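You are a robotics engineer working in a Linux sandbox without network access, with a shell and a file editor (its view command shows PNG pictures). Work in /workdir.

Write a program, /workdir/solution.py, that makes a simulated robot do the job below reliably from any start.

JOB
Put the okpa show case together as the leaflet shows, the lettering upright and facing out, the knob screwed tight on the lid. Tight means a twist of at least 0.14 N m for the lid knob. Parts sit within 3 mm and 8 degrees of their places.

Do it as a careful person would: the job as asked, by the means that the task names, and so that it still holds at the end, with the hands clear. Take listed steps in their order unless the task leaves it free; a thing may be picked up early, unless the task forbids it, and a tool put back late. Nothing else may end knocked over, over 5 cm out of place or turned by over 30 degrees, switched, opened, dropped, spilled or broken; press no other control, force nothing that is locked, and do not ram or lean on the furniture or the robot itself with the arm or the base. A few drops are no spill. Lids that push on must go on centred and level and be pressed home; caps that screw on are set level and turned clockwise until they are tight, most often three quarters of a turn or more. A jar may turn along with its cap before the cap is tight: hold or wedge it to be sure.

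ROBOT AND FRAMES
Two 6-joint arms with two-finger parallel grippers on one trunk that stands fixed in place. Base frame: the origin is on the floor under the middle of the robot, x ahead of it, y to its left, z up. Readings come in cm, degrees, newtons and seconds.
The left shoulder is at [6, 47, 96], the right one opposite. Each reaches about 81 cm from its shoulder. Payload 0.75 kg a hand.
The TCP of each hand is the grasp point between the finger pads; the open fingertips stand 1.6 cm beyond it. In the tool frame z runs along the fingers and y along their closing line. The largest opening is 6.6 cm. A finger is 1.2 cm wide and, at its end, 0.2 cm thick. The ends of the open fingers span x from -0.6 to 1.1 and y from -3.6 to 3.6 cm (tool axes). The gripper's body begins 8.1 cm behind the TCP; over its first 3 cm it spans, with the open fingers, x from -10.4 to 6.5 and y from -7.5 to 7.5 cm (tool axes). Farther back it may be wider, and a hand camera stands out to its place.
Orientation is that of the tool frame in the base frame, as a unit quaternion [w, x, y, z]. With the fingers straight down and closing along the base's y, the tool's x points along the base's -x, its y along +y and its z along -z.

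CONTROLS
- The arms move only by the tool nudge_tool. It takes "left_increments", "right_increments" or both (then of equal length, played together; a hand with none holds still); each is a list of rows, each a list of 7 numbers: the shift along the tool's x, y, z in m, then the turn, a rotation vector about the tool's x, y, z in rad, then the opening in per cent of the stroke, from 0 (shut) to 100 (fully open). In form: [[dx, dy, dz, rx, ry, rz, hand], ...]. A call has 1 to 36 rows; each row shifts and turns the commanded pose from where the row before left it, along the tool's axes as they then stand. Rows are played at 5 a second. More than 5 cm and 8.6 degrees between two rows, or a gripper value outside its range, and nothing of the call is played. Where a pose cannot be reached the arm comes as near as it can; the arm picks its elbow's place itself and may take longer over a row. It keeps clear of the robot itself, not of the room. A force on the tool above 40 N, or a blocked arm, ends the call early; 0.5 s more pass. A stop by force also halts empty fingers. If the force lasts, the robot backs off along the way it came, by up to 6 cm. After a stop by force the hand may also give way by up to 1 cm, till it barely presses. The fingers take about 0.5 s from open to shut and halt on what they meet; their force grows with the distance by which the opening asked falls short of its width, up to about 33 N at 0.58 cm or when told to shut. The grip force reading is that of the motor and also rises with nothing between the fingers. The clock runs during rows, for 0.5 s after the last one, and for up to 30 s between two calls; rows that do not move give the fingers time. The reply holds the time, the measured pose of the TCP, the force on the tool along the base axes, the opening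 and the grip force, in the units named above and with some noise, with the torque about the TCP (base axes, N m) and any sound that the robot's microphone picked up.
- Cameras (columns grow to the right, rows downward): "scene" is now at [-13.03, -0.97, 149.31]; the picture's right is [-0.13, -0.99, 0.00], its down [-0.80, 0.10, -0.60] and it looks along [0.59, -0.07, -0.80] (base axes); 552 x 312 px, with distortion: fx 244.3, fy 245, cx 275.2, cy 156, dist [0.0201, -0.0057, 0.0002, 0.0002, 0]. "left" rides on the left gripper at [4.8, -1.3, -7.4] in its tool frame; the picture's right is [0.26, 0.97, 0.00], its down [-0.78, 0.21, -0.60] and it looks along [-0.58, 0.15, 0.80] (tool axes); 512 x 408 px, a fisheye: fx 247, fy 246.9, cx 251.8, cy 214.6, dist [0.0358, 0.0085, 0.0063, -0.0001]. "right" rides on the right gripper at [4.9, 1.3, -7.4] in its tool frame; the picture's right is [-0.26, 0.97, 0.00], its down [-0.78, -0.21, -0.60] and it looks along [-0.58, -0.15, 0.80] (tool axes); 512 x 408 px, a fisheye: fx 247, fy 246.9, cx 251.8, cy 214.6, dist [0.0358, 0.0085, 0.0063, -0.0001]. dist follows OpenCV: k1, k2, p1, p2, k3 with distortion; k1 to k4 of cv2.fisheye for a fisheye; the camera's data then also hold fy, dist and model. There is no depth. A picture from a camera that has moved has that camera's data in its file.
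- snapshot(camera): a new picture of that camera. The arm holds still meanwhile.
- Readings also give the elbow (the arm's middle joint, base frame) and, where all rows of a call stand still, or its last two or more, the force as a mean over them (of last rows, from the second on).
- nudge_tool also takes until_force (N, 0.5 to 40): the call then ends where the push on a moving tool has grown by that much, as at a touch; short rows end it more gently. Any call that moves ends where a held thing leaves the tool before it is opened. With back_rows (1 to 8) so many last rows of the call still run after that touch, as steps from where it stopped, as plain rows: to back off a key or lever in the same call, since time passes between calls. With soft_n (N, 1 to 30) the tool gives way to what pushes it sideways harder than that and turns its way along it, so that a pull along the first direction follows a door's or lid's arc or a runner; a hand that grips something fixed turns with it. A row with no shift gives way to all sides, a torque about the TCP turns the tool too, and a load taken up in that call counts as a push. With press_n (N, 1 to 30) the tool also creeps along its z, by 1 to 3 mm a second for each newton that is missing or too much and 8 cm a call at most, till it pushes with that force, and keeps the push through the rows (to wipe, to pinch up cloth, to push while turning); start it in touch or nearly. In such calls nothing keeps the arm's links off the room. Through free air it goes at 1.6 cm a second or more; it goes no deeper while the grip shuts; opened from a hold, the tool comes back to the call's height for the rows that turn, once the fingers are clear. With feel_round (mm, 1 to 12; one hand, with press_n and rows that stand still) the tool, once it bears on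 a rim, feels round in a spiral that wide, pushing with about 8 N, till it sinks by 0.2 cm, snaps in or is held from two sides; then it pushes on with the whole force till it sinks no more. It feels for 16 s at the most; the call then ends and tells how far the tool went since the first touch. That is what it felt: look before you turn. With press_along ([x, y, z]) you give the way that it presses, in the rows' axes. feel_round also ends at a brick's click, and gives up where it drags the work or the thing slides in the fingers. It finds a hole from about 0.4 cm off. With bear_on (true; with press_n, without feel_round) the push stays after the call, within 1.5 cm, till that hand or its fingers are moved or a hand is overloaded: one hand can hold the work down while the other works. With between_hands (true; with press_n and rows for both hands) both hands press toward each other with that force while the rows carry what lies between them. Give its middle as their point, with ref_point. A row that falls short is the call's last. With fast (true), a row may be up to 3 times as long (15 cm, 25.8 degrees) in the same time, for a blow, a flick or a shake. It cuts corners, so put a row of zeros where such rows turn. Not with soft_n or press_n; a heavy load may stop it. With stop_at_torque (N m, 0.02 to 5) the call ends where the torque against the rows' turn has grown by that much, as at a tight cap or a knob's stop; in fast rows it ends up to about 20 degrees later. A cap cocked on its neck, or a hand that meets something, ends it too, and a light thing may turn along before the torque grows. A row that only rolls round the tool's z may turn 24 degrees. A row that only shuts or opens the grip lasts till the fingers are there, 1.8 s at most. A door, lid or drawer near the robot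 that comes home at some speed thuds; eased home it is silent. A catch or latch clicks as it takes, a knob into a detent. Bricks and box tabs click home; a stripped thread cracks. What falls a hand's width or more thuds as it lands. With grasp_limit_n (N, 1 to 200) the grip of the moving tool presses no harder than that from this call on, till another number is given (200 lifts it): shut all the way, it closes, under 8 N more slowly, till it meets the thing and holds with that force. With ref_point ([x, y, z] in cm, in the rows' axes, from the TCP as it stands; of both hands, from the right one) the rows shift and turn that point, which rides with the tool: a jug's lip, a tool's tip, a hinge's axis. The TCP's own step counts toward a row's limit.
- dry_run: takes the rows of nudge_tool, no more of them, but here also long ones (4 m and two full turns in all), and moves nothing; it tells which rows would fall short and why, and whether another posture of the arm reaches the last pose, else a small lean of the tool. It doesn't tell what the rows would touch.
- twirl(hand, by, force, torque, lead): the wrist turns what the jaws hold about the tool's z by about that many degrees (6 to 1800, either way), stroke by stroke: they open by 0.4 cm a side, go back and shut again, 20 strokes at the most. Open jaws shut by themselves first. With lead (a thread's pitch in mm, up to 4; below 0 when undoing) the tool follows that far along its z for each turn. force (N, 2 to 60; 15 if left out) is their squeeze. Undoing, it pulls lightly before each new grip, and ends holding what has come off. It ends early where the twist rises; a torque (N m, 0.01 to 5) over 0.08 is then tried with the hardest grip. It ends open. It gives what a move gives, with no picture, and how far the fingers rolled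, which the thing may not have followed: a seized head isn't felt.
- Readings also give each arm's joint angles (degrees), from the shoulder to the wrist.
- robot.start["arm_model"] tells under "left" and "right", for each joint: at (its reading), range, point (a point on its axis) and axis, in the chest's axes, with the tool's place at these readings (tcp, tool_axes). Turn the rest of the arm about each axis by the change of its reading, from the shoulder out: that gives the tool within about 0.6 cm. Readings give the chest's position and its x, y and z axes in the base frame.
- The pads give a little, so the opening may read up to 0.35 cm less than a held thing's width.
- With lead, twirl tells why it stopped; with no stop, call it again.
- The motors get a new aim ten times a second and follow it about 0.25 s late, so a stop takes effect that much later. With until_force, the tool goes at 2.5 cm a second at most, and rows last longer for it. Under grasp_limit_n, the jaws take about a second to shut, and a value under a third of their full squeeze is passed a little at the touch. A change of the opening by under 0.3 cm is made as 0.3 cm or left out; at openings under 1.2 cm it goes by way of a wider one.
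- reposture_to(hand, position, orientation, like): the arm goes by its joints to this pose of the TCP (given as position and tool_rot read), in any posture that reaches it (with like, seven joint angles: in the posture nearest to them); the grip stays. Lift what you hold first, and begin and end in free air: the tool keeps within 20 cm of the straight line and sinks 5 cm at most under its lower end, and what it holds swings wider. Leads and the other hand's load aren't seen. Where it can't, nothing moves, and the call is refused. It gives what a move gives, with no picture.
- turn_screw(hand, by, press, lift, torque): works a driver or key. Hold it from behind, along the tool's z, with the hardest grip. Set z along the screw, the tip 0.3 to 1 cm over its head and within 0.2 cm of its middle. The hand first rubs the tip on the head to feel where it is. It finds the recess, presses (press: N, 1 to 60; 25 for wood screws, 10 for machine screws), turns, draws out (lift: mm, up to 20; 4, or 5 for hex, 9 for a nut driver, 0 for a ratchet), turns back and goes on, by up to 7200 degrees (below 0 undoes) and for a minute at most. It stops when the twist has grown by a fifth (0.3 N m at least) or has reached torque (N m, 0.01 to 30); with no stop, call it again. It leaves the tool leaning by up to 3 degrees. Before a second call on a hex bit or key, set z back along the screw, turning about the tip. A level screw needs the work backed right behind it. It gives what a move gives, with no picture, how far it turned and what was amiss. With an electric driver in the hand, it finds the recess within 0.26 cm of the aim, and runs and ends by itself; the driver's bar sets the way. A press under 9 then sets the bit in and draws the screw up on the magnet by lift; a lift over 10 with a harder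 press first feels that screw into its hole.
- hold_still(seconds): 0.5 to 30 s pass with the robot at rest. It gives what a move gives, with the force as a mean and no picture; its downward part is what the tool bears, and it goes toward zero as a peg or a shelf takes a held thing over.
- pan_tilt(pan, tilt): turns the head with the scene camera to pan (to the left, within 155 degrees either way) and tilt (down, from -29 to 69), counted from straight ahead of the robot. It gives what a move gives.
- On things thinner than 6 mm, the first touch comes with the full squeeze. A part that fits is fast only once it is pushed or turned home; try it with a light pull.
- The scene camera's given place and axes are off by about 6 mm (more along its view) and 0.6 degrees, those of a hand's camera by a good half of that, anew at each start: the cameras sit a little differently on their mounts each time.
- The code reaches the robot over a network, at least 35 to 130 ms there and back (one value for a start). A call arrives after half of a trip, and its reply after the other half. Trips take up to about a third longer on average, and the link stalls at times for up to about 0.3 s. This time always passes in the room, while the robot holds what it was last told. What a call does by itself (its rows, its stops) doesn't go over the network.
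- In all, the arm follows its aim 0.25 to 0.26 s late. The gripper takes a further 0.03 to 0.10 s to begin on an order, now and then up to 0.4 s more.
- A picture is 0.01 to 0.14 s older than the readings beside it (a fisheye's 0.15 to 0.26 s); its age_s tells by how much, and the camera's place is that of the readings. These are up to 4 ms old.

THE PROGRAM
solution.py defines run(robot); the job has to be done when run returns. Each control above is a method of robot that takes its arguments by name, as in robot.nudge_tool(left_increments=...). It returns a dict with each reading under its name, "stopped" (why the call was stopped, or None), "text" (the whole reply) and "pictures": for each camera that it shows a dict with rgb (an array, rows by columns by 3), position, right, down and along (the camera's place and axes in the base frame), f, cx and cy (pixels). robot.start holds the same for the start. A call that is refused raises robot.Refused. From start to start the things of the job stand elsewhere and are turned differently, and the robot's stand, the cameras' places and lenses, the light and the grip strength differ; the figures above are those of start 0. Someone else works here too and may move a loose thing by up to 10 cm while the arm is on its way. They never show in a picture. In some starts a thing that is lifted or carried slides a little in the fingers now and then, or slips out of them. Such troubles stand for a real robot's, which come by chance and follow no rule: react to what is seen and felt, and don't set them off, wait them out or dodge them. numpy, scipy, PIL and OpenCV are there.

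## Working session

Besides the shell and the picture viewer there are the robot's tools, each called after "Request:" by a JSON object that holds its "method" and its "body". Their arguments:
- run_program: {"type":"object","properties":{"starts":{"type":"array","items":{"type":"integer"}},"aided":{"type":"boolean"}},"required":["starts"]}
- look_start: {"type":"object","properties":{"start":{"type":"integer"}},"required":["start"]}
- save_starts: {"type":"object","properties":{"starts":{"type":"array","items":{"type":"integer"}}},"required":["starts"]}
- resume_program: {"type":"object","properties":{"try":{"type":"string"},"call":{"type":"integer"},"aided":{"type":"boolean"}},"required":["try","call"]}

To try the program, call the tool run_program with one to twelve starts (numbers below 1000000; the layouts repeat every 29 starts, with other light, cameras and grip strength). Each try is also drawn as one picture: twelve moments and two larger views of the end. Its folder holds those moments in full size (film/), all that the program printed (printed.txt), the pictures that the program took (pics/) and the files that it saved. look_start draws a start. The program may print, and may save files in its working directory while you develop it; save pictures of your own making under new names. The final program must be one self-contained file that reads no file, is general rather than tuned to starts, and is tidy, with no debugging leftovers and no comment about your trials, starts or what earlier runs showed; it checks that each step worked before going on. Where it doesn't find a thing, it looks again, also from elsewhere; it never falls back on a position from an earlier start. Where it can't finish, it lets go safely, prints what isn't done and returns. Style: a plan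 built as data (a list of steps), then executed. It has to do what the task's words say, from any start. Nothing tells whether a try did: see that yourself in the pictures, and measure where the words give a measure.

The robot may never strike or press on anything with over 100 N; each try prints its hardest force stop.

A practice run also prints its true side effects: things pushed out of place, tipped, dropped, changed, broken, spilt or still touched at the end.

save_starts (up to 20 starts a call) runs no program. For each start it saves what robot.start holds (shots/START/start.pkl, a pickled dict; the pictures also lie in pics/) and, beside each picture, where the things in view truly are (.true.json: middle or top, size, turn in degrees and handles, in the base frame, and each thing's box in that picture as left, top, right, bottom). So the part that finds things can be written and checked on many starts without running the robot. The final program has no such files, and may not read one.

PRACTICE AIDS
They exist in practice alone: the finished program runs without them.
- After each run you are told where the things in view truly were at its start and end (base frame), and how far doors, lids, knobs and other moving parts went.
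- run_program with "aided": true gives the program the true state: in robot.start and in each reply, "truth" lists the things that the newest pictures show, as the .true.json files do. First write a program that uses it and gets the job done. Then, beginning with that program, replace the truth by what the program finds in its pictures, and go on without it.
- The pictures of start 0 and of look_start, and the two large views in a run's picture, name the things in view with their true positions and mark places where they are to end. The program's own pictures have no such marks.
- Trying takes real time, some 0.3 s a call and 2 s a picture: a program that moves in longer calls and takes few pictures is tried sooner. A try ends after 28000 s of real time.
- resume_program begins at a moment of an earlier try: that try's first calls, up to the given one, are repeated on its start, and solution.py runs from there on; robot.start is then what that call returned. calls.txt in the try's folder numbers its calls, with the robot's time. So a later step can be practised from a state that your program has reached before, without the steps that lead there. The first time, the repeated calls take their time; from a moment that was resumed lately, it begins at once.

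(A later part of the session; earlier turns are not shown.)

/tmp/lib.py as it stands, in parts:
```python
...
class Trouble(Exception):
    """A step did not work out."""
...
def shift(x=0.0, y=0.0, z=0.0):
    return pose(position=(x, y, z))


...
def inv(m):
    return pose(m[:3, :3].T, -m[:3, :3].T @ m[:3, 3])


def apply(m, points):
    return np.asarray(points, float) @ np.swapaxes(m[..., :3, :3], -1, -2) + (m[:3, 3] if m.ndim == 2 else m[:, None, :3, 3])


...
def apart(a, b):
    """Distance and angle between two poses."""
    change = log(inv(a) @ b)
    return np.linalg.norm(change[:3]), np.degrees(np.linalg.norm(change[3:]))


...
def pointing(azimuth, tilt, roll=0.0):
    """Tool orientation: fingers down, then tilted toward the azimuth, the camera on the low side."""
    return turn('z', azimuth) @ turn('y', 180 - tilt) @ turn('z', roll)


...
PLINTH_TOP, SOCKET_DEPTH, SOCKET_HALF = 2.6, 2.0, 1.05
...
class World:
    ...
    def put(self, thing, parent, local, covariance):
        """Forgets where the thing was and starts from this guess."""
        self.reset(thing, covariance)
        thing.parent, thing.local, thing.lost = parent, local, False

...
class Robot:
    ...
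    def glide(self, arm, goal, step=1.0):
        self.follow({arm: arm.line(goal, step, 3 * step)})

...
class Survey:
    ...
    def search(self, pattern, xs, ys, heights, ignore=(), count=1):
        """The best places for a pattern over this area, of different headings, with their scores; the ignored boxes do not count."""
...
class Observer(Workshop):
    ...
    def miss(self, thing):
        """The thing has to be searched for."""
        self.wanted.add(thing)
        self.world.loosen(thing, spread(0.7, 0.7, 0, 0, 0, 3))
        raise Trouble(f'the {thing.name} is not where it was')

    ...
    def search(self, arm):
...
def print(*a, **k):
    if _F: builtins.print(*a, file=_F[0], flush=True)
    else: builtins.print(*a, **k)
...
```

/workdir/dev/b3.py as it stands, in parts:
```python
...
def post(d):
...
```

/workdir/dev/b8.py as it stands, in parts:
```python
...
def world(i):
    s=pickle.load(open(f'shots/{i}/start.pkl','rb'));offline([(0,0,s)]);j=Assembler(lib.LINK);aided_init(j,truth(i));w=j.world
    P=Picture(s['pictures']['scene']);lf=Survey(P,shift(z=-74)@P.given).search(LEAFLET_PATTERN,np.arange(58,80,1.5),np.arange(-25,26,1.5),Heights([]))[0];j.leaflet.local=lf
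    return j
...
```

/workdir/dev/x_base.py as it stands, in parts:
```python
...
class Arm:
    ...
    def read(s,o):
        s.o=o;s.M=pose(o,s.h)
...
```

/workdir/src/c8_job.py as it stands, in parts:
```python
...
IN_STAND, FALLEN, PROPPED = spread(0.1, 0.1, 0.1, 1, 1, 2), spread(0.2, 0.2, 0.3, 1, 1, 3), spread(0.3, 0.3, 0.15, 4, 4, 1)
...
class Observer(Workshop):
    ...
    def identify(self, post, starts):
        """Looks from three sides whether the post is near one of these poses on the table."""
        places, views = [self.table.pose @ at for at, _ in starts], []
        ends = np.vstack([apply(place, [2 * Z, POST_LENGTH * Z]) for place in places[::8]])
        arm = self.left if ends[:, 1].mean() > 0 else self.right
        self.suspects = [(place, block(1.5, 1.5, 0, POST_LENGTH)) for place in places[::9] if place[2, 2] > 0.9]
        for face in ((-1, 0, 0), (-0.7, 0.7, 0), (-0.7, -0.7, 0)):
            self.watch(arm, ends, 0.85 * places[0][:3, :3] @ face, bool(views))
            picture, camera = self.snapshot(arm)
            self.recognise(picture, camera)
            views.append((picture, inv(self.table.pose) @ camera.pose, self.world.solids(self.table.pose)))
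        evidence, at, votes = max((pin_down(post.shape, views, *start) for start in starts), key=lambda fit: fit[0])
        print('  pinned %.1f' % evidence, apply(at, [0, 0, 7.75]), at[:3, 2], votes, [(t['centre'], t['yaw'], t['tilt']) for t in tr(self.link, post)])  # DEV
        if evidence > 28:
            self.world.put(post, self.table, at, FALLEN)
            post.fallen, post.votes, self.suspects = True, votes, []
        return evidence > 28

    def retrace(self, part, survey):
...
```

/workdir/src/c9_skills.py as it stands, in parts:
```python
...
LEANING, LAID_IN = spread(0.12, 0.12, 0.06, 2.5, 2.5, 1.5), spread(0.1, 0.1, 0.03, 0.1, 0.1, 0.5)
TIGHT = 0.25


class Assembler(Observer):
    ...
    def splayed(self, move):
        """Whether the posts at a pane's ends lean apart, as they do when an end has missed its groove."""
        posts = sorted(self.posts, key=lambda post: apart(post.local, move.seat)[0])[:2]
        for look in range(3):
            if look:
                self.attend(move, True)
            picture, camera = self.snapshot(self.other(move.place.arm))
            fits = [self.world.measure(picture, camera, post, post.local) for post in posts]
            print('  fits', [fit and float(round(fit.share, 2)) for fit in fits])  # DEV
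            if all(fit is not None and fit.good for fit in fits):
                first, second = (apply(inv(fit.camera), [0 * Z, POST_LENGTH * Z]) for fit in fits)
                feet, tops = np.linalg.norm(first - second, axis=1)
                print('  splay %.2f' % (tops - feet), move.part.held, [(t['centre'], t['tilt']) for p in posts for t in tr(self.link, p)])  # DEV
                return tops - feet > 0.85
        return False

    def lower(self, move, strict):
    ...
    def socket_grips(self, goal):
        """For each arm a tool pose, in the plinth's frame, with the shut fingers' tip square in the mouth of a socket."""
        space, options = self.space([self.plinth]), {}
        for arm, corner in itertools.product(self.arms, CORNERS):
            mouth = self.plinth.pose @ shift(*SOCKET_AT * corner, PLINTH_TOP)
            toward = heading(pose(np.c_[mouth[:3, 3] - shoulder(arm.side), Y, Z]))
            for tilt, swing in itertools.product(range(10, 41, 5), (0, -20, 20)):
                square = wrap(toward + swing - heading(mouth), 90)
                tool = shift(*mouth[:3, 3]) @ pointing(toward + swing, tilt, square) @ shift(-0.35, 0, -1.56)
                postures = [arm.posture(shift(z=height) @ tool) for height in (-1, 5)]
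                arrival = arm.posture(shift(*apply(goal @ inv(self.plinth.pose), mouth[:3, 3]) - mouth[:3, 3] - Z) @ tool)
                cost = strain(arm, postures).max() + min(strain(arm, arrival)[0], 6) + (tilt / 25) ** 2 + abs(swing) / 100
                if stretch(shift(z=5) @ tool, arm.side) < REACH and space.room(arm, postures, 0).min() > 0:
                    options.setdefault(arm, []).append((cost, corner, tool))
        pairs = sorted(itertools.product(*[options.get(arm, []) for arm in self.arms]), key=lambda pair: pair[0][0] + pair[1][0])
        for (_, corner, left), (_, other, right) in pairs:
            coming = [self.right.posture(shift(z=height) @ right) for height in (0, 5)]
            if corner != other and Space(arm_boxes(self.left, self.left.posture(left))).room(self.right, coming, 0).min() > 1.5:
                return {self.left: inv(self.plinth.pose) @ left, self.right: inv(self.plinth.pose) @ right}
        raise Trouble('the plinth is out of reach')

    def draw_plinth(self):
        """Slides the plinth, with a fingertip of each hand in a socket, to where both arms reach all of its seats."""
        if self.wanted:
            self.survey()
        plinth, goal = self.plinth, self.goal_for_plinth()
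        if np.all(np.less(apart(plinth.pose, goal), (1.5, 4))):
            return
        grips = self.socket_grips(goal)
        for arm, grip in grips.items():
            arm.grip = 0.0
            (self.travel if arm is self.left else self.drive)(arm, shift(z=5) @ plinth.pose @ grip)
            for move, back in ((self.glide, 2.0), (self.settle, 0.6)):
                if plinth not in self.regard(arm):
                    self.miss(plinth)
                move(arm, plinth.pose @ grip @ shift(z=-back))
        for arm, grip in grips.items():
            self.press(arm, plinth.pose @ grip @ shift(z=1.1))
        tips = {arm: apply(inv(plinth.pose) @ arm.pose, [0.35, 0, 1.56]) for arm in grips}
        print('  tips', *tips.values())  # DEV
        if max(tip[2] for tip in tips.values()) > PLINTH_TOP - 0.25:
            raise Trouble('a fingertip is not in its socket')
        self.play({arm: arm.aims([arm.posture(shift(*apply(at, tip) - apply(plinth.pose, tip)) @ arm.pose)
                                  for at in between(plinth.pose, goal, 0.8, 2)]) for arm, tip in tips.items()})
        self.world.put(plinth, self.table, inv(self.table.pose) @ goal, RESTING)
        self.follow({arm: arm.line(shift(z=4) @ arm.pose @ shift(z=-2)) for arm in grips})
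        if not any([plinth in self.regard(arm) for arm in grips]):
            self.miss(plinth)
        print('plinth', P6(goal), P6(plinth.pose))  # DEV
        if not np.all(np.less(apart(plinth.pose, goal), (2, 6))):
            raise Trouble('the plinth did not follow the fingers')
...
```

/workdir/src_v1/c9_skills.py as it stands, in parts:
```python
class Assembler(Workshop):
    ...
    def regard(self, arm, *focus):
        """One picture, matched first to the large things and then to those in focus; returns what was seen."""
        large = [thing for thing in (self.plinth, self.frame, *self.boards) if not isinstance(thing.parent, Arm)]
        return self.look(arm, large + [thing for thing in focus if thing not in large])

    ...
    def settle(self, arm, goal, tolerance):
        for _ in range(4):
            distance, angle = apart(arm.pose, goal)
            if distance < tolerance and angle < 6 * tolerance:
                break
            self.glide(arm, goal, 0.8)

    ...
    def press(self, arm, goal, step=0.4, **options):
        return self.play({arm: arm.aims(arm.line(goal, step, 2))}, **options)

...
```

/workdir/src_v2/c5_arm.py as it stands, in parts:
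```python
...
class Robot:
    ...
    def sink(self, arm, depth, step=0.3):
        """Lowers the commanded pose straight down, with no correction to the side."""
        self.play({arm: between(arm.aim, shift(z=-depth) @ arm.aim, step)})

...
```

```bash
cd /workdir; for s in 45 48; do echo == $s; grep -n -B22 -A3 "wedged" runs/026_start$s/dev.txt | cut -c1-230 | head -40; done
```

```text
== 45
234-  in hand moved [-0.02  0.   -0.02  0.11  0.11  0.03] [0.05 0.03 0.05 0.29 0.17 0.3 ] 0.22
235-   line [-0.35 -0.05 13.94 -0.22  0.41 -0.17]
236-   line [-0.17 -0.07 13.96 -0.13 -0.04 -0.24]
237-  felt [-0.03  0.19 13.54  0.7  -0.63  0.01] 0.16 [2.5 4.  2.3]
238-  in hand moved [ 0.02  0.    0.02 -0.02 -0.15 -0.01] [0.04 0.03 0.05 0.29 0.17 0.29] 0.22
239-   wide 406 r lid same 0.74 [-0.27 -0.09 -0.25  0.18  0.02  0.01]
240-   line [ 0.04  0.02 14.15 -0.13 -0.07 -0.25]
241-   line [-0.01  0.09 13.93  0.24  0.16  0.16]
242-   line [ 0.16 -0.01 13.85  0.07 -0.08  0.16]
243-   line [ 0.11 -0.04 13.86  0.12  0.03 -0.23]
244-  felt [-0.06 -0.11 12.63  0.02  0.05 -0.26] -0.87 [ 4.6  5.3 -0.5]
245-  in hand moved [-0.02  0.   -0.01 -0.12  0.07  0.07] [0.1  0.04 0.11 0.44 0.3  0.4 ] 0.22
246-  dip [-0.09 -0.14 12.6  -0.15 -0.01 -0.18] 0.17 -0.90 [ 4.6  5.3 -0.5]
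247-  felt [-0.02  0.   12.24  0.18 -0.18 -0.23] -1.22 [3.2 3.8 0.3]
248-  in hand moved [-0.02  0.   -0.01  0.14 -0.08 -0.02] [0.12 0.04 0.15 0.48 0.34 0.46] 0.22
249-  dip [-0.02 -0.03 12.22  0.3  -0.1  -0.3 ] 0.09 -1.26 [3.2 3.8 0.3]
250-  down 10 [ 0.06 -0.01  9.86 -0.14 -0.03 -0.1 ] [0.9 0.9 0.5]
251-  down 7.5 [ 0.08  0.07  7.63  0.19 -0.06  0.06] [ 0.2 -0.1  0.3]
252-  down 5 [ 0.05  0.05  5.09 -0.02 -0.1   0.17] [0.2 0.8 1.5]
253-  down 2.3 [ 0.15  0.03  2.33  0.01 -0.08  0.28] [-0.4  0.4  0. ]
254-  fits [0.65, 0.88]
255-  splay 0.92 False [([29.4, -4.8, 82.3], 0), ([51.6, 1.2, 82.3], 0)]
256:slide in the lettered pane, lettering outward: the lettered pane is wedged between the posts
257-TROUBLE 425 ['fit', 'carry_out', 'confirm']
258-   wide 429 s plinth same 0.79 [ 0.02 -0.01 -0.    0.    0.    0.72]
259-lettered pane cost 0.6 seat [ 0. -8.] | r tilt 20 at [ 0.   0.  10.4] c0.0 c0.0 d0
== 48
243-   line [-0.2   0.04 14.03  0.39  0.57  0.11]
244-   line [-0.07 -0.06 14.09  0.3   0.14  0.23]
245-   line [ 0.12 -0.28 13.97 -0.19 -0.26 -0.11]
246-   wide 389 l plinth same 0.76 [-0.14  0.1   0.05  0.05  0.05  0.04]
247-   line [ 0.15 -0.17 13.86 -0.27 -0.1   0.24]
248-   wide 391 l plinth same 0.74 [ 0.08 -0.08  0.05  0.02 -0.19  0.03]
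249-   line [-0.06  0.01 13.8   0.27  0.3  -0.08]
250-  felt [ 0.11 -0.23 12.61 -0.05 -0.1   0.28] -0.87 [ 0.7 -0.9  0.8]
251-   wide 393 r plinth same 0.90 [-0.12 -0.1   0.13  0.07 -0.39 -0.33]
252-  in hand moved [-0.04 -0.    0.   -0.31  0.12 -0.09] [0.11 0.04 0.1  0.64 0.34 0.55] 0.24
253-  dip [ 0.27 -0.09 12.63  0.3   0.    0.68] 0.27 -0.87 [ 0.7 -0.9  0.8]
254-  felt [ 0.32 -0.15 11.72  0.23 -0.04  0.71] -1.78 [-0.4 -0.4  0.4]
255-  in hand moved [-0.   -0.   -0.05 -0.04  0.04 -0.03] [0.14 0.05 0.13 0.66 0.35 0.57] 0.24
256-  dip [ 0.31 -0.16 11.66  0.28  0.01  0.62] 0.31 -1.84 [-0.4 -0.4  0.4]
257-  down 10 [ 0.18 -0.12 10.13 -0.18 -0.18  0.49] [ 3.3 -2.9 -0.7]
258-  down 7.5 [ 0.28 -0.12  7.58 -0.01 -0.3   0.28] [ 1.  -0.3  1.2]
259-  down 5 [ 0.25 -0.07  4.99 -0.05 -0.45  0.16] [ 0.2 -0.3  0.1]
260-  down 2.3 [ 0.36  0.    2.3  -0.21 -0.61  0.24] [1.6 0.4 0.3]
261-  fits [0.87, 0.91]
262-  splay 0.82 True [([30.1, 15.9, 82.4], 3), ([53.7, 14.8, 82.4], 2)]
263-  fits [0.85, 0.92]
264-  splay 1.47 False [([30.1, 15.9, 82.4], 3), ([53.8, 14.7, 82.4], 3)]
265:slide in the plain long pane: the plain pane is wedged between the posts
266-TROUBLE 405 ['fit', 'carry_out', 'confirm']
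267-plain pane    cost 0.0 seat [0. 8.] | l tilt 0 at [0.  0.  9.6] c0.0 c0.0 d0
268-   wide 411 l plinth same 0.87 [ 0.22 -0.02 -0.04  0.11  0.32  0.19]
```

```bash
cd /workdir; grep -h -B1 "splay" runs/02[3456]_start*/dev.txt | grep -v "^--" | paste - - | awk '{print}' | python3 -c "
import sys,re
rows=[]
for l in sys.stdin:
    m=re.search(r'fits (\[.*?\])\s+splay (\S+) (\w+) (.*)',l)
    if m:
        t=[int(x) for x in re.findall(r'\], (\d+)\)',m.group(4))]
        rows.append((float(m.group(2)),m.group(3),m.group(1),t))
rows.sort()
print(len(rows))
import numpy as np
a=np.array([r[0] for r in rows]);print(np.percentile(a,[0,5,25,50,75,90,95]))
for r in rows:
    if r[0]>0.5 or sum(r[3])>=4: print(r)
"
```

```text
189
[-0.6   -0.452 -0.03   0.03   0.11   0.256  0.666]
(-0.55, 'True', '[0.45, 0.98]', [90, 0])
(-0.32, 'False', '[0.99, 0.58]', [0, 90])
(0.11, 'False', '[0.46, 0.95]', [90, 3])
(0.54, 'True', '[0.88, 0.95]', [3, 0])
(0.57, 'False', '[0.69, 0.88]', [0, 0])
(0.66, 'True', '[0.97, 0.99]', [2, 0])
(0.67, 'True', '[0.66, 0.85]', [0, 0])
(0.82, 'True', '[0.87, 0.91]', [3, 2])
(0.85, 'True', '[0.93, 0.92]', [0, 0])
(0.92, 'False', '[0.65, 0.88]', [0, 0])
(1.06, 'True', '[0.86, 0.94]', [2, 2])
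(1.09, 'True', '[0.89, 0.93]', [3, 2])
(1.35, 'True', '[0.96, 0.99]', [2, 3])
(1.47, 'False', '[0.85, 0.92]', [3, 3])
(1.48, 'True', '[0.6, 0.88]', [0, 1])
(1.56, 'True', '[0.64, 0.85]', [0, 0])
```

```bash
cd /workdir; cp -r src src_v6; python3 - <<'E'
import re
p='src/c9_skills.py';s=open(p).read()
s=s.replace('''TIGHT = 0.25
''','''FINGERTIP, FINGER_ASIDES = np.array([0.35, 0, 1.56]), [(0.1, 0), (0.55, 0), (0.3, 0.45), (0.3, -0.45), (-0.4, 0)]
TIGHT = 0.25
''')
s=s.replace('''        posts = sorted(self.posts, key=lambda post: apart(post.local, move.seat)[0])[:2]
        for look in range(3):
''','''        posts, splays = sorted(self.posts, key=lambda post: apart(post.local, move.seat)[0])[:2], []
        for look in range(4):
''')
s=s.replace('''                return tops - feet > 0.85
        return False
''','''                splays.append(tops - feet)
                if splays[-1] < 0.75 or len(splays) == 2:
                    break
        return min(splays, default=0) >= 0.75
''')
s=s.replace('''pointing(toward + swing, tilt, square) @ shift(-0.35, 0, -1.56)''','''pointing(toward + swing, tilt, square) @ shift(*-FINGERTIP)''')
s=s.replace('''    def draw_plinth(self):
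''','''    def sink(self, arm, grip):
        """Puts the shut fingers' tip into a socket and returns it in the plinth's frame; from the rim it tries to each side."""
        for aside in FINGER_ASIDES:
            mouth = self.plinth.pose @ grip @ shift(*aside)
            self.settle(arm, mouth @ shift(z=-0.6))
            self.press(arm, mouth @ shift(z=1.1))
            tip = apply(inv(self.plinth.pose) @ arm.pose, FINGERTIP)
            print('  tip', tip, aside)  # DEV
            if tip[2] < PLINTH_TOP - 0.4:
                return tip
            self.press(arm, mouth @ shift(z=-1.5))
        raise Trouble('a fingertip does not go into its socket')

    def draw_plinth(self):
''')
s=s.replace('''            for move, back in ((self.glide, 2.0), (self.settle, 0.6)):
                if plinth not in self.regard(arm):
                    self.miss(plinth)
                move(arm, plinth.pose @ grip @ shift(z=-back))
        for arm, grip in grips.items():
            self.press(arm, plinth.pose @ grip @ shift(z=1.1))
        tips = {arm: apply(inv(plinth.pose) @ arm.pose, [0.35, 0, 1.56]) for arm in grips}
        print('  tips', *tips.values())  # DEV
        if max(tip[2] for tip in tips.values()) > PLINTH_TOP - 0.25:
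            raise Trouble('a fingertip is not in its socket')
''','''            for back in (2.0, 1.2):
                if plinth not in self.regard(arm):
                    self.miss(plinth)
                self.glide(arm, plinth.pose @ grip @ shift(z=-back))
        tips = {arm: self.sink(arm, grip) for arm, grip in grips.items()}
''')
open(p,'w').write(s)
E
diff src_v6/c9_skills.py src/c9_skills.py | head -80; cat src/c7_finding.py
```

```text
5a6
> FINGERTIP, FINGER_ASIDES = np.array([0.35, 0, 1.56]), [(0.1, 0), (0.55, 0), (0.3, 0.45), (0.3, -0.45), (-0.4, 0)]
144,145c145,146
<         posts = sorted(self.posts, key=lambda post: apart(post.local, move.seat)[0])[:2]
<         for look in range(3):
---
>         posts, splays = sorted(self.posts, key=lambda post: apart(post.local, move.seat)[0])[:2], []
>         for look in range(4):
155,156c156,159
<                 return tops - feet > 0.85
<         return False
---
>                 splays.append(tops - feet)
>                 if splays[-1] < 0.75 or len(splays) == 2:
>                     break
>         return min(splays, default=0) >= 0.75
316c319
<                 tool = shift(*mouth[:3, 3]) @ pointing(toward + swing, tilt, square) @ shift(-0.35, 0, -1.56)
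---
>                 tool = shift(*mouth[:3, 3]) @ pointing(toward + swing, tilt, square) @ shift(*-FINGERTIP)
328a332,344
>     def sink(self, arm, grip):
>         """Puts the shut fingers' tip into a socket and returns it in the plinth's frame; from the rim it tries to each side."""
>         for aside in FINGER_ASIDES:
>             mouth = self.plinth.pose @ grip @ shift(*aside)
>             self.settle(arm, mouth @ shift(z=-0.6))
>             self.press(arm, mouth @ shift(z=1.1))
>             tip = apply(inv(self.plinth.pose) @ arm.pose, FINGERTIP)
>             print('  tip', tip, aside)  # DEV
>             if tip[2] < PLINTH_TOP - 0.4:
>                 return tip
>             self.press(arm, mouth @ shift(z=-1.5))
>         raise Trouble('a fingertip does not go into its socket')
> 
340c356
<             for move, back in ((self.glide, 2.0), (self.settle, 0.6)):
---
>             for back in (2.0, 1.2):
343,349c359,360
<                 move(arm, plinth.pose @ grip @ shift(z=-back))
<         for arm, grip in grips.items():
<             self.press(arm, plinth.pose @ grip @ shift(z=1.1))
<         tips = {arm: apply(inv(plinth.pose) @ arm.pose, [0.35, 0, 1.56]) for arm in grips}
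<         print('  tips', *tips.values())  # DEV
<         if max(tip[2] for tip in tips.values()) > PLINTH_TOP - 0.25:
<             raise Trouble('a fingertip is not in its socket')
---
>                 self.glide(arm, plinth.pose @ grip @ shift(z=-back))
>         tips = {arm: self.sink(arm, grip) for arm, grip in grips.items()}
# ------------------------------------------------------------------------------------------ finding

TABLE_AREA = np.arange(24, 82, 1.5), np.arange(-63, 64, 1.5)


def filled(half_x, half_y, z, count=5):
    return grid(np.linspace(-half_x, half_x, count), np.linspace(-half_y, half_y, count), [z])


def ring(half_x, half_y, z, count=6):
    corners = np.c_[oblong(half_x, half_y), np.full(4, z)]
    return np.linspace(corners, np.roll(corners, 1, 0), count, endpoint=False).reshape(-1, 3)


@dataclass
class Pattern:
    """How a thing looks from afar: patches (points, tint, weight), the headings to try, the score that it needs, and its sole."""
    patches: list
    headings: range
    enough: float
    sole: np.ndarray


def rim_pattern(height, white):
    rim = [(ring(*SOCKET_AT + step, height), 'blue', 0.5) for step in (-0.7, 0.7)]
    return Pattern(rim + [(ring(15.2, 11.7, height / 2), 'blue', -0.6), (ring(7.5, 4, height), 'blue', -0.6), (filled(8, 4.5, height), 'white', white)],
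                   range(0, 180, 6), 0.55 + 0.75 * max(white, 0), ring(*SOCKET_AT, 0))


def leaflet_pattern():
    """Only its lower half stands out against the table."""
    def lower(points):
        return apply(turn('y', LEAFLET_LEAN) @ shift(z=LEAFLET[1] / 2) @ turn('y', -90), points[points[:, 0] < 0])

    return Pattern([(lower(ring(14.4, 19.9, 0, 14)), 'white', 0.7), (lower(filled(11, 17, 0, 8)), 'white', 0.3),
                    (lower(ring(16.8, 22.3, 0, 14)), 'white', -0.8)], range(-30, 31, 5), 0.4, np.zeros((1, 3)))


PLINTH_PATTERN, FRAME_PATTERN, LEAFLET_PATTERN = rim_pattern(PLINTH_TOP, 0.6), rim_pattern(FRAME_HEIGHT, -0.3), leaflet_pattern()
BOARD_PATTERN = Pattern([(ring(15, 13, BOARD_TOP, 10), 'wood', 0.5), (ring(15, 13, BOARD_TOP, 10), 'any', 0.3), (filled(12, 10, BOARD_TOP), 'any', 0.3),
                         (ring(17.5, 15.5, 0.5, 10), 'wood', -0.7)], range(-30, 31, 5), 0.4, np.zeros((1, 3)))
LETTERING = grid([PANE_STANDS[0][0, 3]], np.linspace(-8, 8, 17), [8.4, 9.9]), 'red', 0.5
PANE_BOARD_PATTERN = replace(BOARD_PATTERN, patches=BOARD_PATTERN.patches + [LETTERING])
LID_PATTERN = Pattern([(ring(10.2, 6.7, LID_PLATE[1]), 'white', 0.6), (ring(6, 4, LID_PLATE[1]), 'white', 0.4),
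                       (ring(12.5, 9, 1), 'white', -0.6)], range(0, 180, 6), 0.4, filled(9.4, 5.9, 0, 9))
KNOB_PATTERN = Pattern([(ring(0.7, 0.7, 1.5, 2), 'red', 1), (ring(2.8, 2.8, 1.2, 3), 'red', -1.5)], range(1), 0.5, ring(0.5, 0.5, 0, 1))
LYING_PATTERN = Pattern([(grid(np.linspace(-7, 7, 15), [-0.6, 0, 0.6], [1.2]), 'changed', 1), (ring(10, 3, 1, 10), 'changed', -0.6)],
                        range(0, 180, 9), 0.25, grid(np.linspace(-7.5, 7.5, 31), [-0.4, 0.4], [0]))
STANDING_PATTERN = Pattern([(grid([0], [-0.6, 0, 0.6], np.linspace(0, POST_LENGTH, 15)), 'changed', 1),
                            (apply(turn('y', -90) @ shift(POST_LENGTH / 2), ring(12, 3, 0, 10)), 'changed', -0.6)],
                           range(1), 0.4, ring(0.5, 0.5, 0, 1))
POST_LYING = shift(-POST_LENGTH / 2, 0, POST_HALF) @ turn('y', 90)


class Heights:
    """A map of how high the given boxes stand above the table."""
    CELL, CORNER = 0.25, np.array([0.0, -100.0])

    def __init__(self, boxes):
        self.map = np.zeros((480, 800), np.float32)
        tops = [apply(at, grid(*zip(low, high))) for at, (low, high) in boxes]
        for corners in sorted(tops, key=lambda corners: corners[:, 2].max()):
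            cells = np.rint((corners[:, :2] - self.CORNER) / self.CELL).astype(np.int32)
            cv2.fillConvexPoly(self.map, cv2.convexHull(cells[:, ::-1].copy()), float(corners[:, 2].max()))

    def under(self, points):
        cells = np.clip(np.rint((points[..., :2] - self.CORNER) / self.CELL).astype(int), 0, np.array(self.map.shape) - 1)
        return self.map[cells[..., 0], cells[..., 1]]

    def rest(self, place, sole):
        """The pose in which a thing with this sole comes to rest when it is let down at this level place."""
        slopes = [(-0.5, 0.5) if extent > 4 else (0, 0) for extent in np.ptp(sole[:, :2], axis=0)]
        points, levers = apply(place, sole), np.c_[np.ones(len(sole)), sole[:, :2]]
        rise, slope_x, slope_y = linprog([1, 0, 0], -levers, points[:, 2] - self.under(points), bounds=[(None, None), *slopes]).x
        return place @ exp(np.r_[0, 0, rise, np.arctan(slope_y), -np.arctan(slope_x), 0])


class Survey:
    """A picture as maps of how blue, wooden, red and white it is beside the table; the camera's pose is in the table's frame."""

    def __init__(self, picture, camera, front=None):
        self.picture, self.eye, self.back = picture, camera[:3, 3], inv(camera)
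        pixels = self.pixels(grid(*TABLE_AREA, [0]))
        self.table = np.median(picture.colours(pixels[None, picture.contains(pixels)])[0], 0)
        red, green, blue = np.moveaxis((picture.rgb + 3) / (self.table + 3), -1, 0)
        total = red + green + blue
        coolness, redness = (blue - red) / total, ramp((red - green) / total, 0.15, 0.25)
        self.maps = {'blue': ramp(coolness, 0.08, 0.16), 'red': redness,
                     'wood': ramp(-coolness, 0.07, 0.13) * ramp(coolness, -0.33, -0.27) * (1 - redness),
                     'white': ramp(np.log(total / 3), 0.05, 0.22) * ramp(np.abs(coolness), 0.13, 0.07)}
        self.maps['any'] = np.max([*self.maps.values(), ramp((2 * green - red - blue) / total, 0.03, 0.06)], 0)
        self.front = self.front_edge() if front is None else front

    def compare(self, earlier):
        """Adds a map of what has changed since an earlier picture from the same place, leaving out soft shadows."""
        change = np.log((self.picture.rgb + 15) / (earlier.rgb + 15))
        change = cv2.GaussianBlur(change, (0, 0), 0.7) - cv2.medianBlur(np.uint8(np.clip(128 + 200 * change, 0, 255)), 21) / 200 + 0.64
        self.maps['changed'] = ramp(np.linalg.norm(change, axis=2), 0.06, 0.2)

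    def front_edge(self):
        """Going away from the robot, the x at which the dark before the table gives way to its top."""
        xs, ys = np.arange(20, 40, 0.2), np.arange(-24, 25, 2)
        light = self.picture.colours(self.pixels(grid(xs, ys, [0])).reshape(len(xs), len(ys), 2)).sum(2)
        return xs[np.argmax(np.percentile(light, 60, axis=1) > 0.72 * self.table.sum())] + 0.3

    def along_sight(self, place, height):
        """The place at another height that looks the same from the camera."""
        sight = place[:3, 3] - self.eye
        return shift(*sight * (height - place[2, 3]) / sight[2]) @ place

    def pixels(self, points):
        return self.picture.project(apply(self.back, points))

    def mask(self, boxes):
        """1 in the picture, but 0 over these boxes."""
        out = np.ones(self.picture.rgb.shape[:2], np.float32)
        for at, (low, high) in boxes:
            outline = self.pixels(apply(at, box_points(low - 0.5, high + 0.5, 6)))
            cv2.fillConvexPoly(out, cv2.convexHull(np.rint(outline).astype(np.int32)), 0)
        return out

    def search(self, pattern, xs, ys, heights, ignore=(), count=1):
        """The best places for a pattern over this area, of different headings, with their scores; the ignored boxes do not count."""
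        mask = self.mask(ignore)
        maps = {tint: (self.maps[tint] * mask).astype(np.float32) for _, tint, _ in pattern.patches}

        def rate(options):
            places = turn('z', options[:, 2])
            places[:, :2, 3] = options[:, :2]
            places[:, 2, 3] = np.percentile(heights.under(apply(places, pattern.sole)), 65, axis=1)
            scores = 0
            for points, tint, weight in pattern.patches:
                points = apply(places, points)
                columns, rows = np.moveaxis(self.pixels(points).astype(np.float32), -1, 0)
                scores += weight * (cv2.remap(maps[tint], columns, rows, cv2.INTER_LINEAR) * (points[..., 0] > self.front)).mean(1)
            return options[scores.argmax()], places[scores.argmax()], scores.max()

        best, *others = sorted((rate(grid(xs, ys, [yaw])) for yaw in pattern.headings), key=lambda result: -result[2])
        for step in (0.5, 0.2):
            steps = step * np.arange(-3, 4)
            best = rate(best[0] + grid(steps, steps, 3 * steps * (len(pattern.headings) > 1)))
        return [(place, score) for _, place, score in [best] + others[:count - 1] if score >= pattern.enough]
```

```bash
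cd /workdir; cat src/c3_vision.py
```

```text
# ------------------------------------------------------------------------------------------ vision

class Picture:
    def __init__(self, data):
        self.rgb = np.asarray(data['rgb'], np.float32)
        self.focal, self.centre = np.array([data['f'], data.get('fy', data['f'])]), np.array([data['cx'], data['cy']])
        self.dist, self.fisheye = np.r_[data.get('dist', []), np.zeros(5)], data.get('model') == 'fisheye'
        axes = np.array([data['right'], data['down'], data['along']]).T
        self.given = pose(Rotation.from_matrix(axes).as_matrix(), data['position'])
        self.grain = np.percentile(np.linalg.norm(gaussian_filter1d(cv2.blur(self.rgb, (1, 5))[::8], 0.6, axis=1, order=1), axis=2), 25) * 1.25

    def project(self, points):
        """Pixels of points given in the camera's frame."""
        k, xy = self.dist, points[..., :2]
        if self.fisheye:
            radius = np.linalg.norm(xy, axis=-1, keepdims=True) + 1e-9
            t = np.minimum(np.arctan2(radius, points[..., 2:]), 1.6)
            return xy / radius * t * (1 + k[0] * t ** 2 + k[1] * t ** 4 + k[2] * t ** 6 + k[3] * t ** 8) * self.focal + self.centre
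        xy = xy / np.maximum(points[..., 2:], 1e-3)
        r2 = np.minimum((xy ** 2).sum(-1, keepdims=True), 3)
        return xy * (1 + k[0] * r2 + k[1] * r2 ** 2) * self.focal + self.centre

    def contains(self, pixels, border=5):
        inside = ((pixels > border) & (pixels < np.array(self.rgb.shape[1::-1]) - 1 - border)).all(-1)
        return inside & (np.linalg.norm(pixels - self.centre, axis=-1) < 277 - border) if self.fisheye else inside

    def colours(self, pixels):
        pixels = pixels.astype(np.float32)
        return np.maximum(cv2.remap(self.rgb, pixels[..., 0], pixels[..., 1], cv2.INTER_CUBIC, borderMode=cv2.BORDER_REPLICATE), 0)


def cues(rgb):
    red, green, blue = np.moveaxis(rgb, -1, 0)
    total = red + green + blue + 30
    return {'blue': (blue - red) / total * 4, 'wood': (red - blue) / total * 7, 'red': (red - green) / total * 3,
            'light': np.log(total) * 2.5}


def glass_edges(colour):
    """How much each step along lines of colours is like that onto a clear, faintly green pane: strength and likeness."""
    light, green = colour.mean(-1), colour[..., 1] - colour[..., 0]
    steps = 6.5 * gaussian_filter1d(np.stack([light / 5, green]), 2.4, axis=2, order=1)
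    light = gaussian_filter1d(light, 2.4, axis=1)
    due = np.stack([(105 - light) * 0.3 / 5, 0.08 * light + 1])
    size = np.linalg.norm(due, axis=0)
    strength = (steps * due).sum(0) / size ** 2
    stray = np.linalg.norm(steps - np.clip(strength, 0, 1.9) * due, axis=0) / size
    return strength, np.clip(1.5 * strength - 0.3, 0, 0.9) / (1 + maximum_filter1d(stray, 7, axis=1) ** 4)


def box_planes(low, high):
    return np.r_[np.c_[np.eye(3), -high], np.c_[-np.eye(3), low]]


def hidden(points, eye, solids):
    """Which points lie behind one of the convex solids (planes with outward normals)."""
    out = np.zeros(len(points), bool)
    for planes in solids:
        near, far = points @ planes[:, :3].T + planes[:, 3] + 0.03, planes[:, :3] @ eye + planes[:, 3] + 0.03
        crossing = near / np.where(near == far, 1e-9, near - far)
        enter, leave = np.where(near > far, crossing, 0).max(1), np.where(near <= far, crossing, 1).min(1)
        out |= np.maximum(enter, 0) < np.minimum(leave, 1)
    return out


@dataclass
class Probes:
    """Points on the visible edges of a shape, with the edge's direction and its inner side."""
    point: np.ndarray
    along: np.ndarray
    inward: np.ndarray
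    cue: np.ndarray
    edge: np.ndarray


def probes(shape, camera, picture, solids, spacing=4.0):
    """The camera's pose and the solids are given in the shape's frame."""
    start, end, normal, other, outline, crease = shape.columns
    eye, to_camera, along = camera[:3, 3], inv(camera), unit(end - start)
    sight = unit(np.cross(along, np.cross(eye - start, along)))
    (averted, facing), drawn = np.sort([dot(sight, normal), dot(sight, other)], 0), dot(normal, other) > 0.999
    cue, inward = np.where(averted > 0, crease, outline), np.where(drawn[:, None], np.cross(normal, along), -normal - other)
    edgewise = (cue == 'glass') & (np.abs(unit(eye - (start + end) / 2)[:, 1]) < 0.3)
    pixels = picture.project(apply(to_camera, np.linspace(start, end, 40, axis=1)))
    lengths = np.cumsum(np.linalg.norm(np.diff(pixels, axis=1, prepend=pixels[:, :1]), axis=2), 1)
    margin = np.where(crease == '', 1, 3)
    span = lengths[:, -1] - 2 * margin
    counts = np.minimum(span // spacing + 1, 40).astype(int) * ((facing > 0.1 * drawn) & (cue != '') & ~edgewise & (span > 0))
    edge = np.repeat(np.arange(len(counts)), counts)
    places = [np.interp(margin[i] + span[i] * (np.arange(n) + 0.5) / n, lengths[i], np.linspace(0, 1, 40)) for i, n in enumerate(counts) if n]
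    point = start[edge] + np.concatenate([[], *places])[:, None] * (end - start)[edge]
    seen = picture.contains(picture.project(apply(to_camera, point))) & ~hidden(point, eye, solids)
    return Probes(point[seen], *[column[edge[seen]] for column in (along, inward, cue)], edge[seen]) if seen.sum() >= shape.least else None


def scan(picture, camera, probe, width):
    """Looks across each probe: pixel, normal, offsets, gradient in linear light, and likeness to the edge."""
    to_camera = inv(camera)
    pixel, ahead, inside = (picture.project(apply(to_camera, probe.point + 0.01 * d)) for d in (0, probe.along, probe.inward))
    tangent = unit(ahead - pixel)
    normal = tangent[:, ::-1] * [1, -1]
    normal *= np.where(((inside - pixel) * normal).sum(1) < 0, -1, 1)[:, None]
    offsets = np.arange(-width - 4, width + 4.1, 0.5)
    line = pixel[:, None] + normal[:, None] * offsets[:, None]
    colour = np.mean([picture.colours(line + tangent[:, None] * k) for k in range(-2, 3)], 0)
    contrast, gradient = (np.linalg.norm(gaussian_filter1d(c, 1.2, axis=1, order=1), axis=2) for c in (colour, colour ** 2))
    contrast = np.maximum(contrast - picture.grain, 0)
    likeness = contrast / (contrast + 2.5) * picture.contains(line, 1)
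    maps = cues(colour)
    for cue in set(probe.cue) - {'any'}:
        rows = probe.cue == cue
        if cue == 'crease':
            likeness[rows] *= 0.5
        elif cue == 'glass':
            wide = np.mean([picture.colours(line[rows] + tangent[rows, None] * k) for k in range(-4, 5)], 0)
            gradient[rows], likeness[rows] = glass_edges(wide)
            likeness[rows] *= picture.contains(line[rows], 1)
        else:
            level = maps[cue.strip('-')][rows] * (-1 if cue[0] == '-' else 1)
            likeness[rows] *= np.clip(2 * (np.roll(level, -5, 1) - np.roll(level, 5, 1)) - 0.2, 0, 1)
    return pixel, normal, offsets[8:-8], gradient[:, 8:-8], likeness[:, 8:-8]


def nearest_edges(offsets, gradient, likeness):
    """For each probe the offset of the best edge near it, to a fraction of a pixel, and its likeness."""
    rows = np.arange(len(gradient))
    likeness = likeness * (gradient >= np.roll(gradient, 1, 1)) * (gradient >= np.roll(gradient, -1, 1))
    likeness[:, [0, -1]] = 0
    at = np.clip((likeness * np.exp(-0.5 * (offsets / 1.5) ** 2)).argmax(1), 1, len(offsets) - 2)
    before, top, after = (gradient[rows, at + k] for k in (-1, 0, 1))
    return offsets[at] + np.clip(0.25 * (before - after) / np.minimum(before - 2 * top + after, -1e-6), -0.5, 0.5), likeness[rows, at]


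@dataclass
class Match:
    """Camera pose in a shape's frame as its edges give it, with the information and the share of edges found."""
    camera: np.ndarray
    information: np.ndarray
    slope: np.ndarray
    share: float
    good: bool
    evidence: float
    probe: Probes  # DEV
    found: np.ndarray  # DEV


def match(picture, shape, guess, covariance, solids):
    """Fits a shape to a picture: a random search within the covariance, then robust least squares."""
    random, prior, change = np.random.default_rng(0), np.linalg.inv(covariance), np.zeros(6)
    width = None
    for finishing in range(8):
        camera = guess @ exp(change)
        probe = probes(shape, camera, picture, solids)
        if probe is None:
            return None
        base = picture.project(apply(inv(camera), probe.point))
        motion = np.stack([picture.project(apply(inv(guess @ exp(change + 1e-4 * d)), probe.point)) - base for d in np.eye(6)], -1) / 1e-4
        if width is None:
            doubt = np.percentile(np.sqrt(np.einsum('nij,jk,nik->n', motion, covariance, motion)), 75)
            width, scope = float(np.clip(np.ceil(2.5 * doubt), 4, 32)), 1.0
        pixel, normal, offsets, gradient, likeness = scan(picture, camera, probe, width)
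        jacobian, rows = np.einsum('ni,nij->nj', normal, motion), np.arange(len(pixel))
        weight = np.minimum(1, 5 / np.bincount(probe.edge)[probe.edge])
        if width >= 4:
            mean, scatter = np.zeros(6), covariance * scope ** 2 * 1.5
            for blur in width / np.array([5, 7, 10, 14, 20]):
                score = gaussian_filter1d(maximum_filter1d(likeness ** 2, 2 * int(blur) + 1, axis=1), 2 * blur, axis=1, mode='constant')
                trials = random.multivariate_normal(mean, scatter, 1200, method='eigh', check_valid='ignore')
                columns = np.clip(np.rint(2 * (trials @ jacobian.T + width)).astype(int), 0, len(offsets) - 1)
                total = score[rows, columns] @ np.sqrt(weight) - 0.25 * np.einsum('ni,ij,nj->n', trials + change, prior, trials + change)
                best = trials[np.argsort(-total)[:50]]
                mean, scatter = best.mean(0), np.cov(best.T) * 1.5
            change, width, scope = change + mean, (np.ceil(width * 0.45) if width > 9 else 3.0), scope * 0.45
            continue
        (offset, quality), step = nearest_edges(offsets, gradient, likeness), np.zeros(6)
        for _ in range(8):
            trust = weight * quality ** 2 * (quality > 0.12) / (1 + ((offset - jacobian @ step) / (0.3 * width)) ** 2) ** 2 / 0.35 ** 2
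            information = jacobian.T @ (jacobian * trust[:, None])
            step = np.linalg.solve(information + prior, jacobian.T @ (trust * offset) - prior @ change)
        change, width = change + step, width - 0.5
        if width < 2:
            break
    residual = offset - jacobian @ step
    found = (quality > 0.2) & (np.abs(residual) < 1)
    good = found.mean() >= shape.share and found.sum() >= shape.least
    return Match(guess @ exp(change), information, jacobian.T @ (trust * residual), found.mean(), good, weight @ (found - shape.share)
                 , probe, found  # DEV
                 )


def grooves(picture, camera, solids):
    """Votes for a post's +x and +y faces bearing its grooves, and not their opposites: a groove is darker than its face."""
    votes, eye = np.zeros(4), camera[:3, 3]
    for i, face in enumerate(turn('z', np.arange(0, 360, 90))):
        points = apply(face, grid([POST_HALF], [-0.55, 0, 0.55], np.linspace(1, POST_LENGTH - 1, 40)))
        pixels = picture.project(apply(inv(camera), points))
        clear = (picture.contains(pixels) & ~hidden(points, eye, solids)).reshape(3, -1).all(0)
        if clear.sum() > 8 and unit(apply(inv(face), eye)[:2] - [POST_HALF, 0])[0] > 0.35:
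            light = picture.colours(pixels.reshape(3, -1, 2))[:, clear].sum(2) + 1
            votes[i] = np.sign(0.9 - np.median(light[1] / light[::2].mean(0)))
    return votes[:2] - votes[2:]


def pin_down(shape, views, at, covariance):
    """Fits a post to several views (picture, camera pose, solids) in turn; returns the evidence, the pose and the grooves' votes."""
    evidence, votes = 0.0, np.zeros(2)
    for picture, camera, solids in views:
        eye, solids = inv(at) @ camera, [planes @ at for planes in solids]
        fit = match(picture, shape, eye, seen_from(inv(eye), covariance), solids + [box_planes(*box) for box in shape.screens])
        if fit is not None:
            at, carry = camera @ inv(fit.camera), adjoint(inv(fit.camera))
            covariance = np.linalg.inv(np.linalg.inv(covariance) + carry.T @ fit.information @ carry) + spread(0.1, 0.1, 0.1, 0.3, 0.3, 0.3)
            evidence, votes = evidence + fit.evidence, votes + grooves(picture, fit.camera, solids)
        if evidence < -3:
            break
    return evidence + votes.sum(), at, votes
```

```bash
cd /workdir; python3 - <<'E'
p='src/c8_job.py';s=open(p).read()
old='''        if evidence > 28:
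            self.world.put(post, self.table, at, FALLEN)
            post.fallen, post.votes, self.suspects = True, votes, []
        return evidence > 28
'''
new='''        self.suspects = []
        if evidence > 28:
            self.world.put(post, self.table, at, FALLEN)
            post.fallen, post.votes = True, votes
        return evidence > 28
'''
assert old in s
s=s.replace(old,new);open(p,'w').write(s)
E
./build.sh
```

```text
(no output)
```

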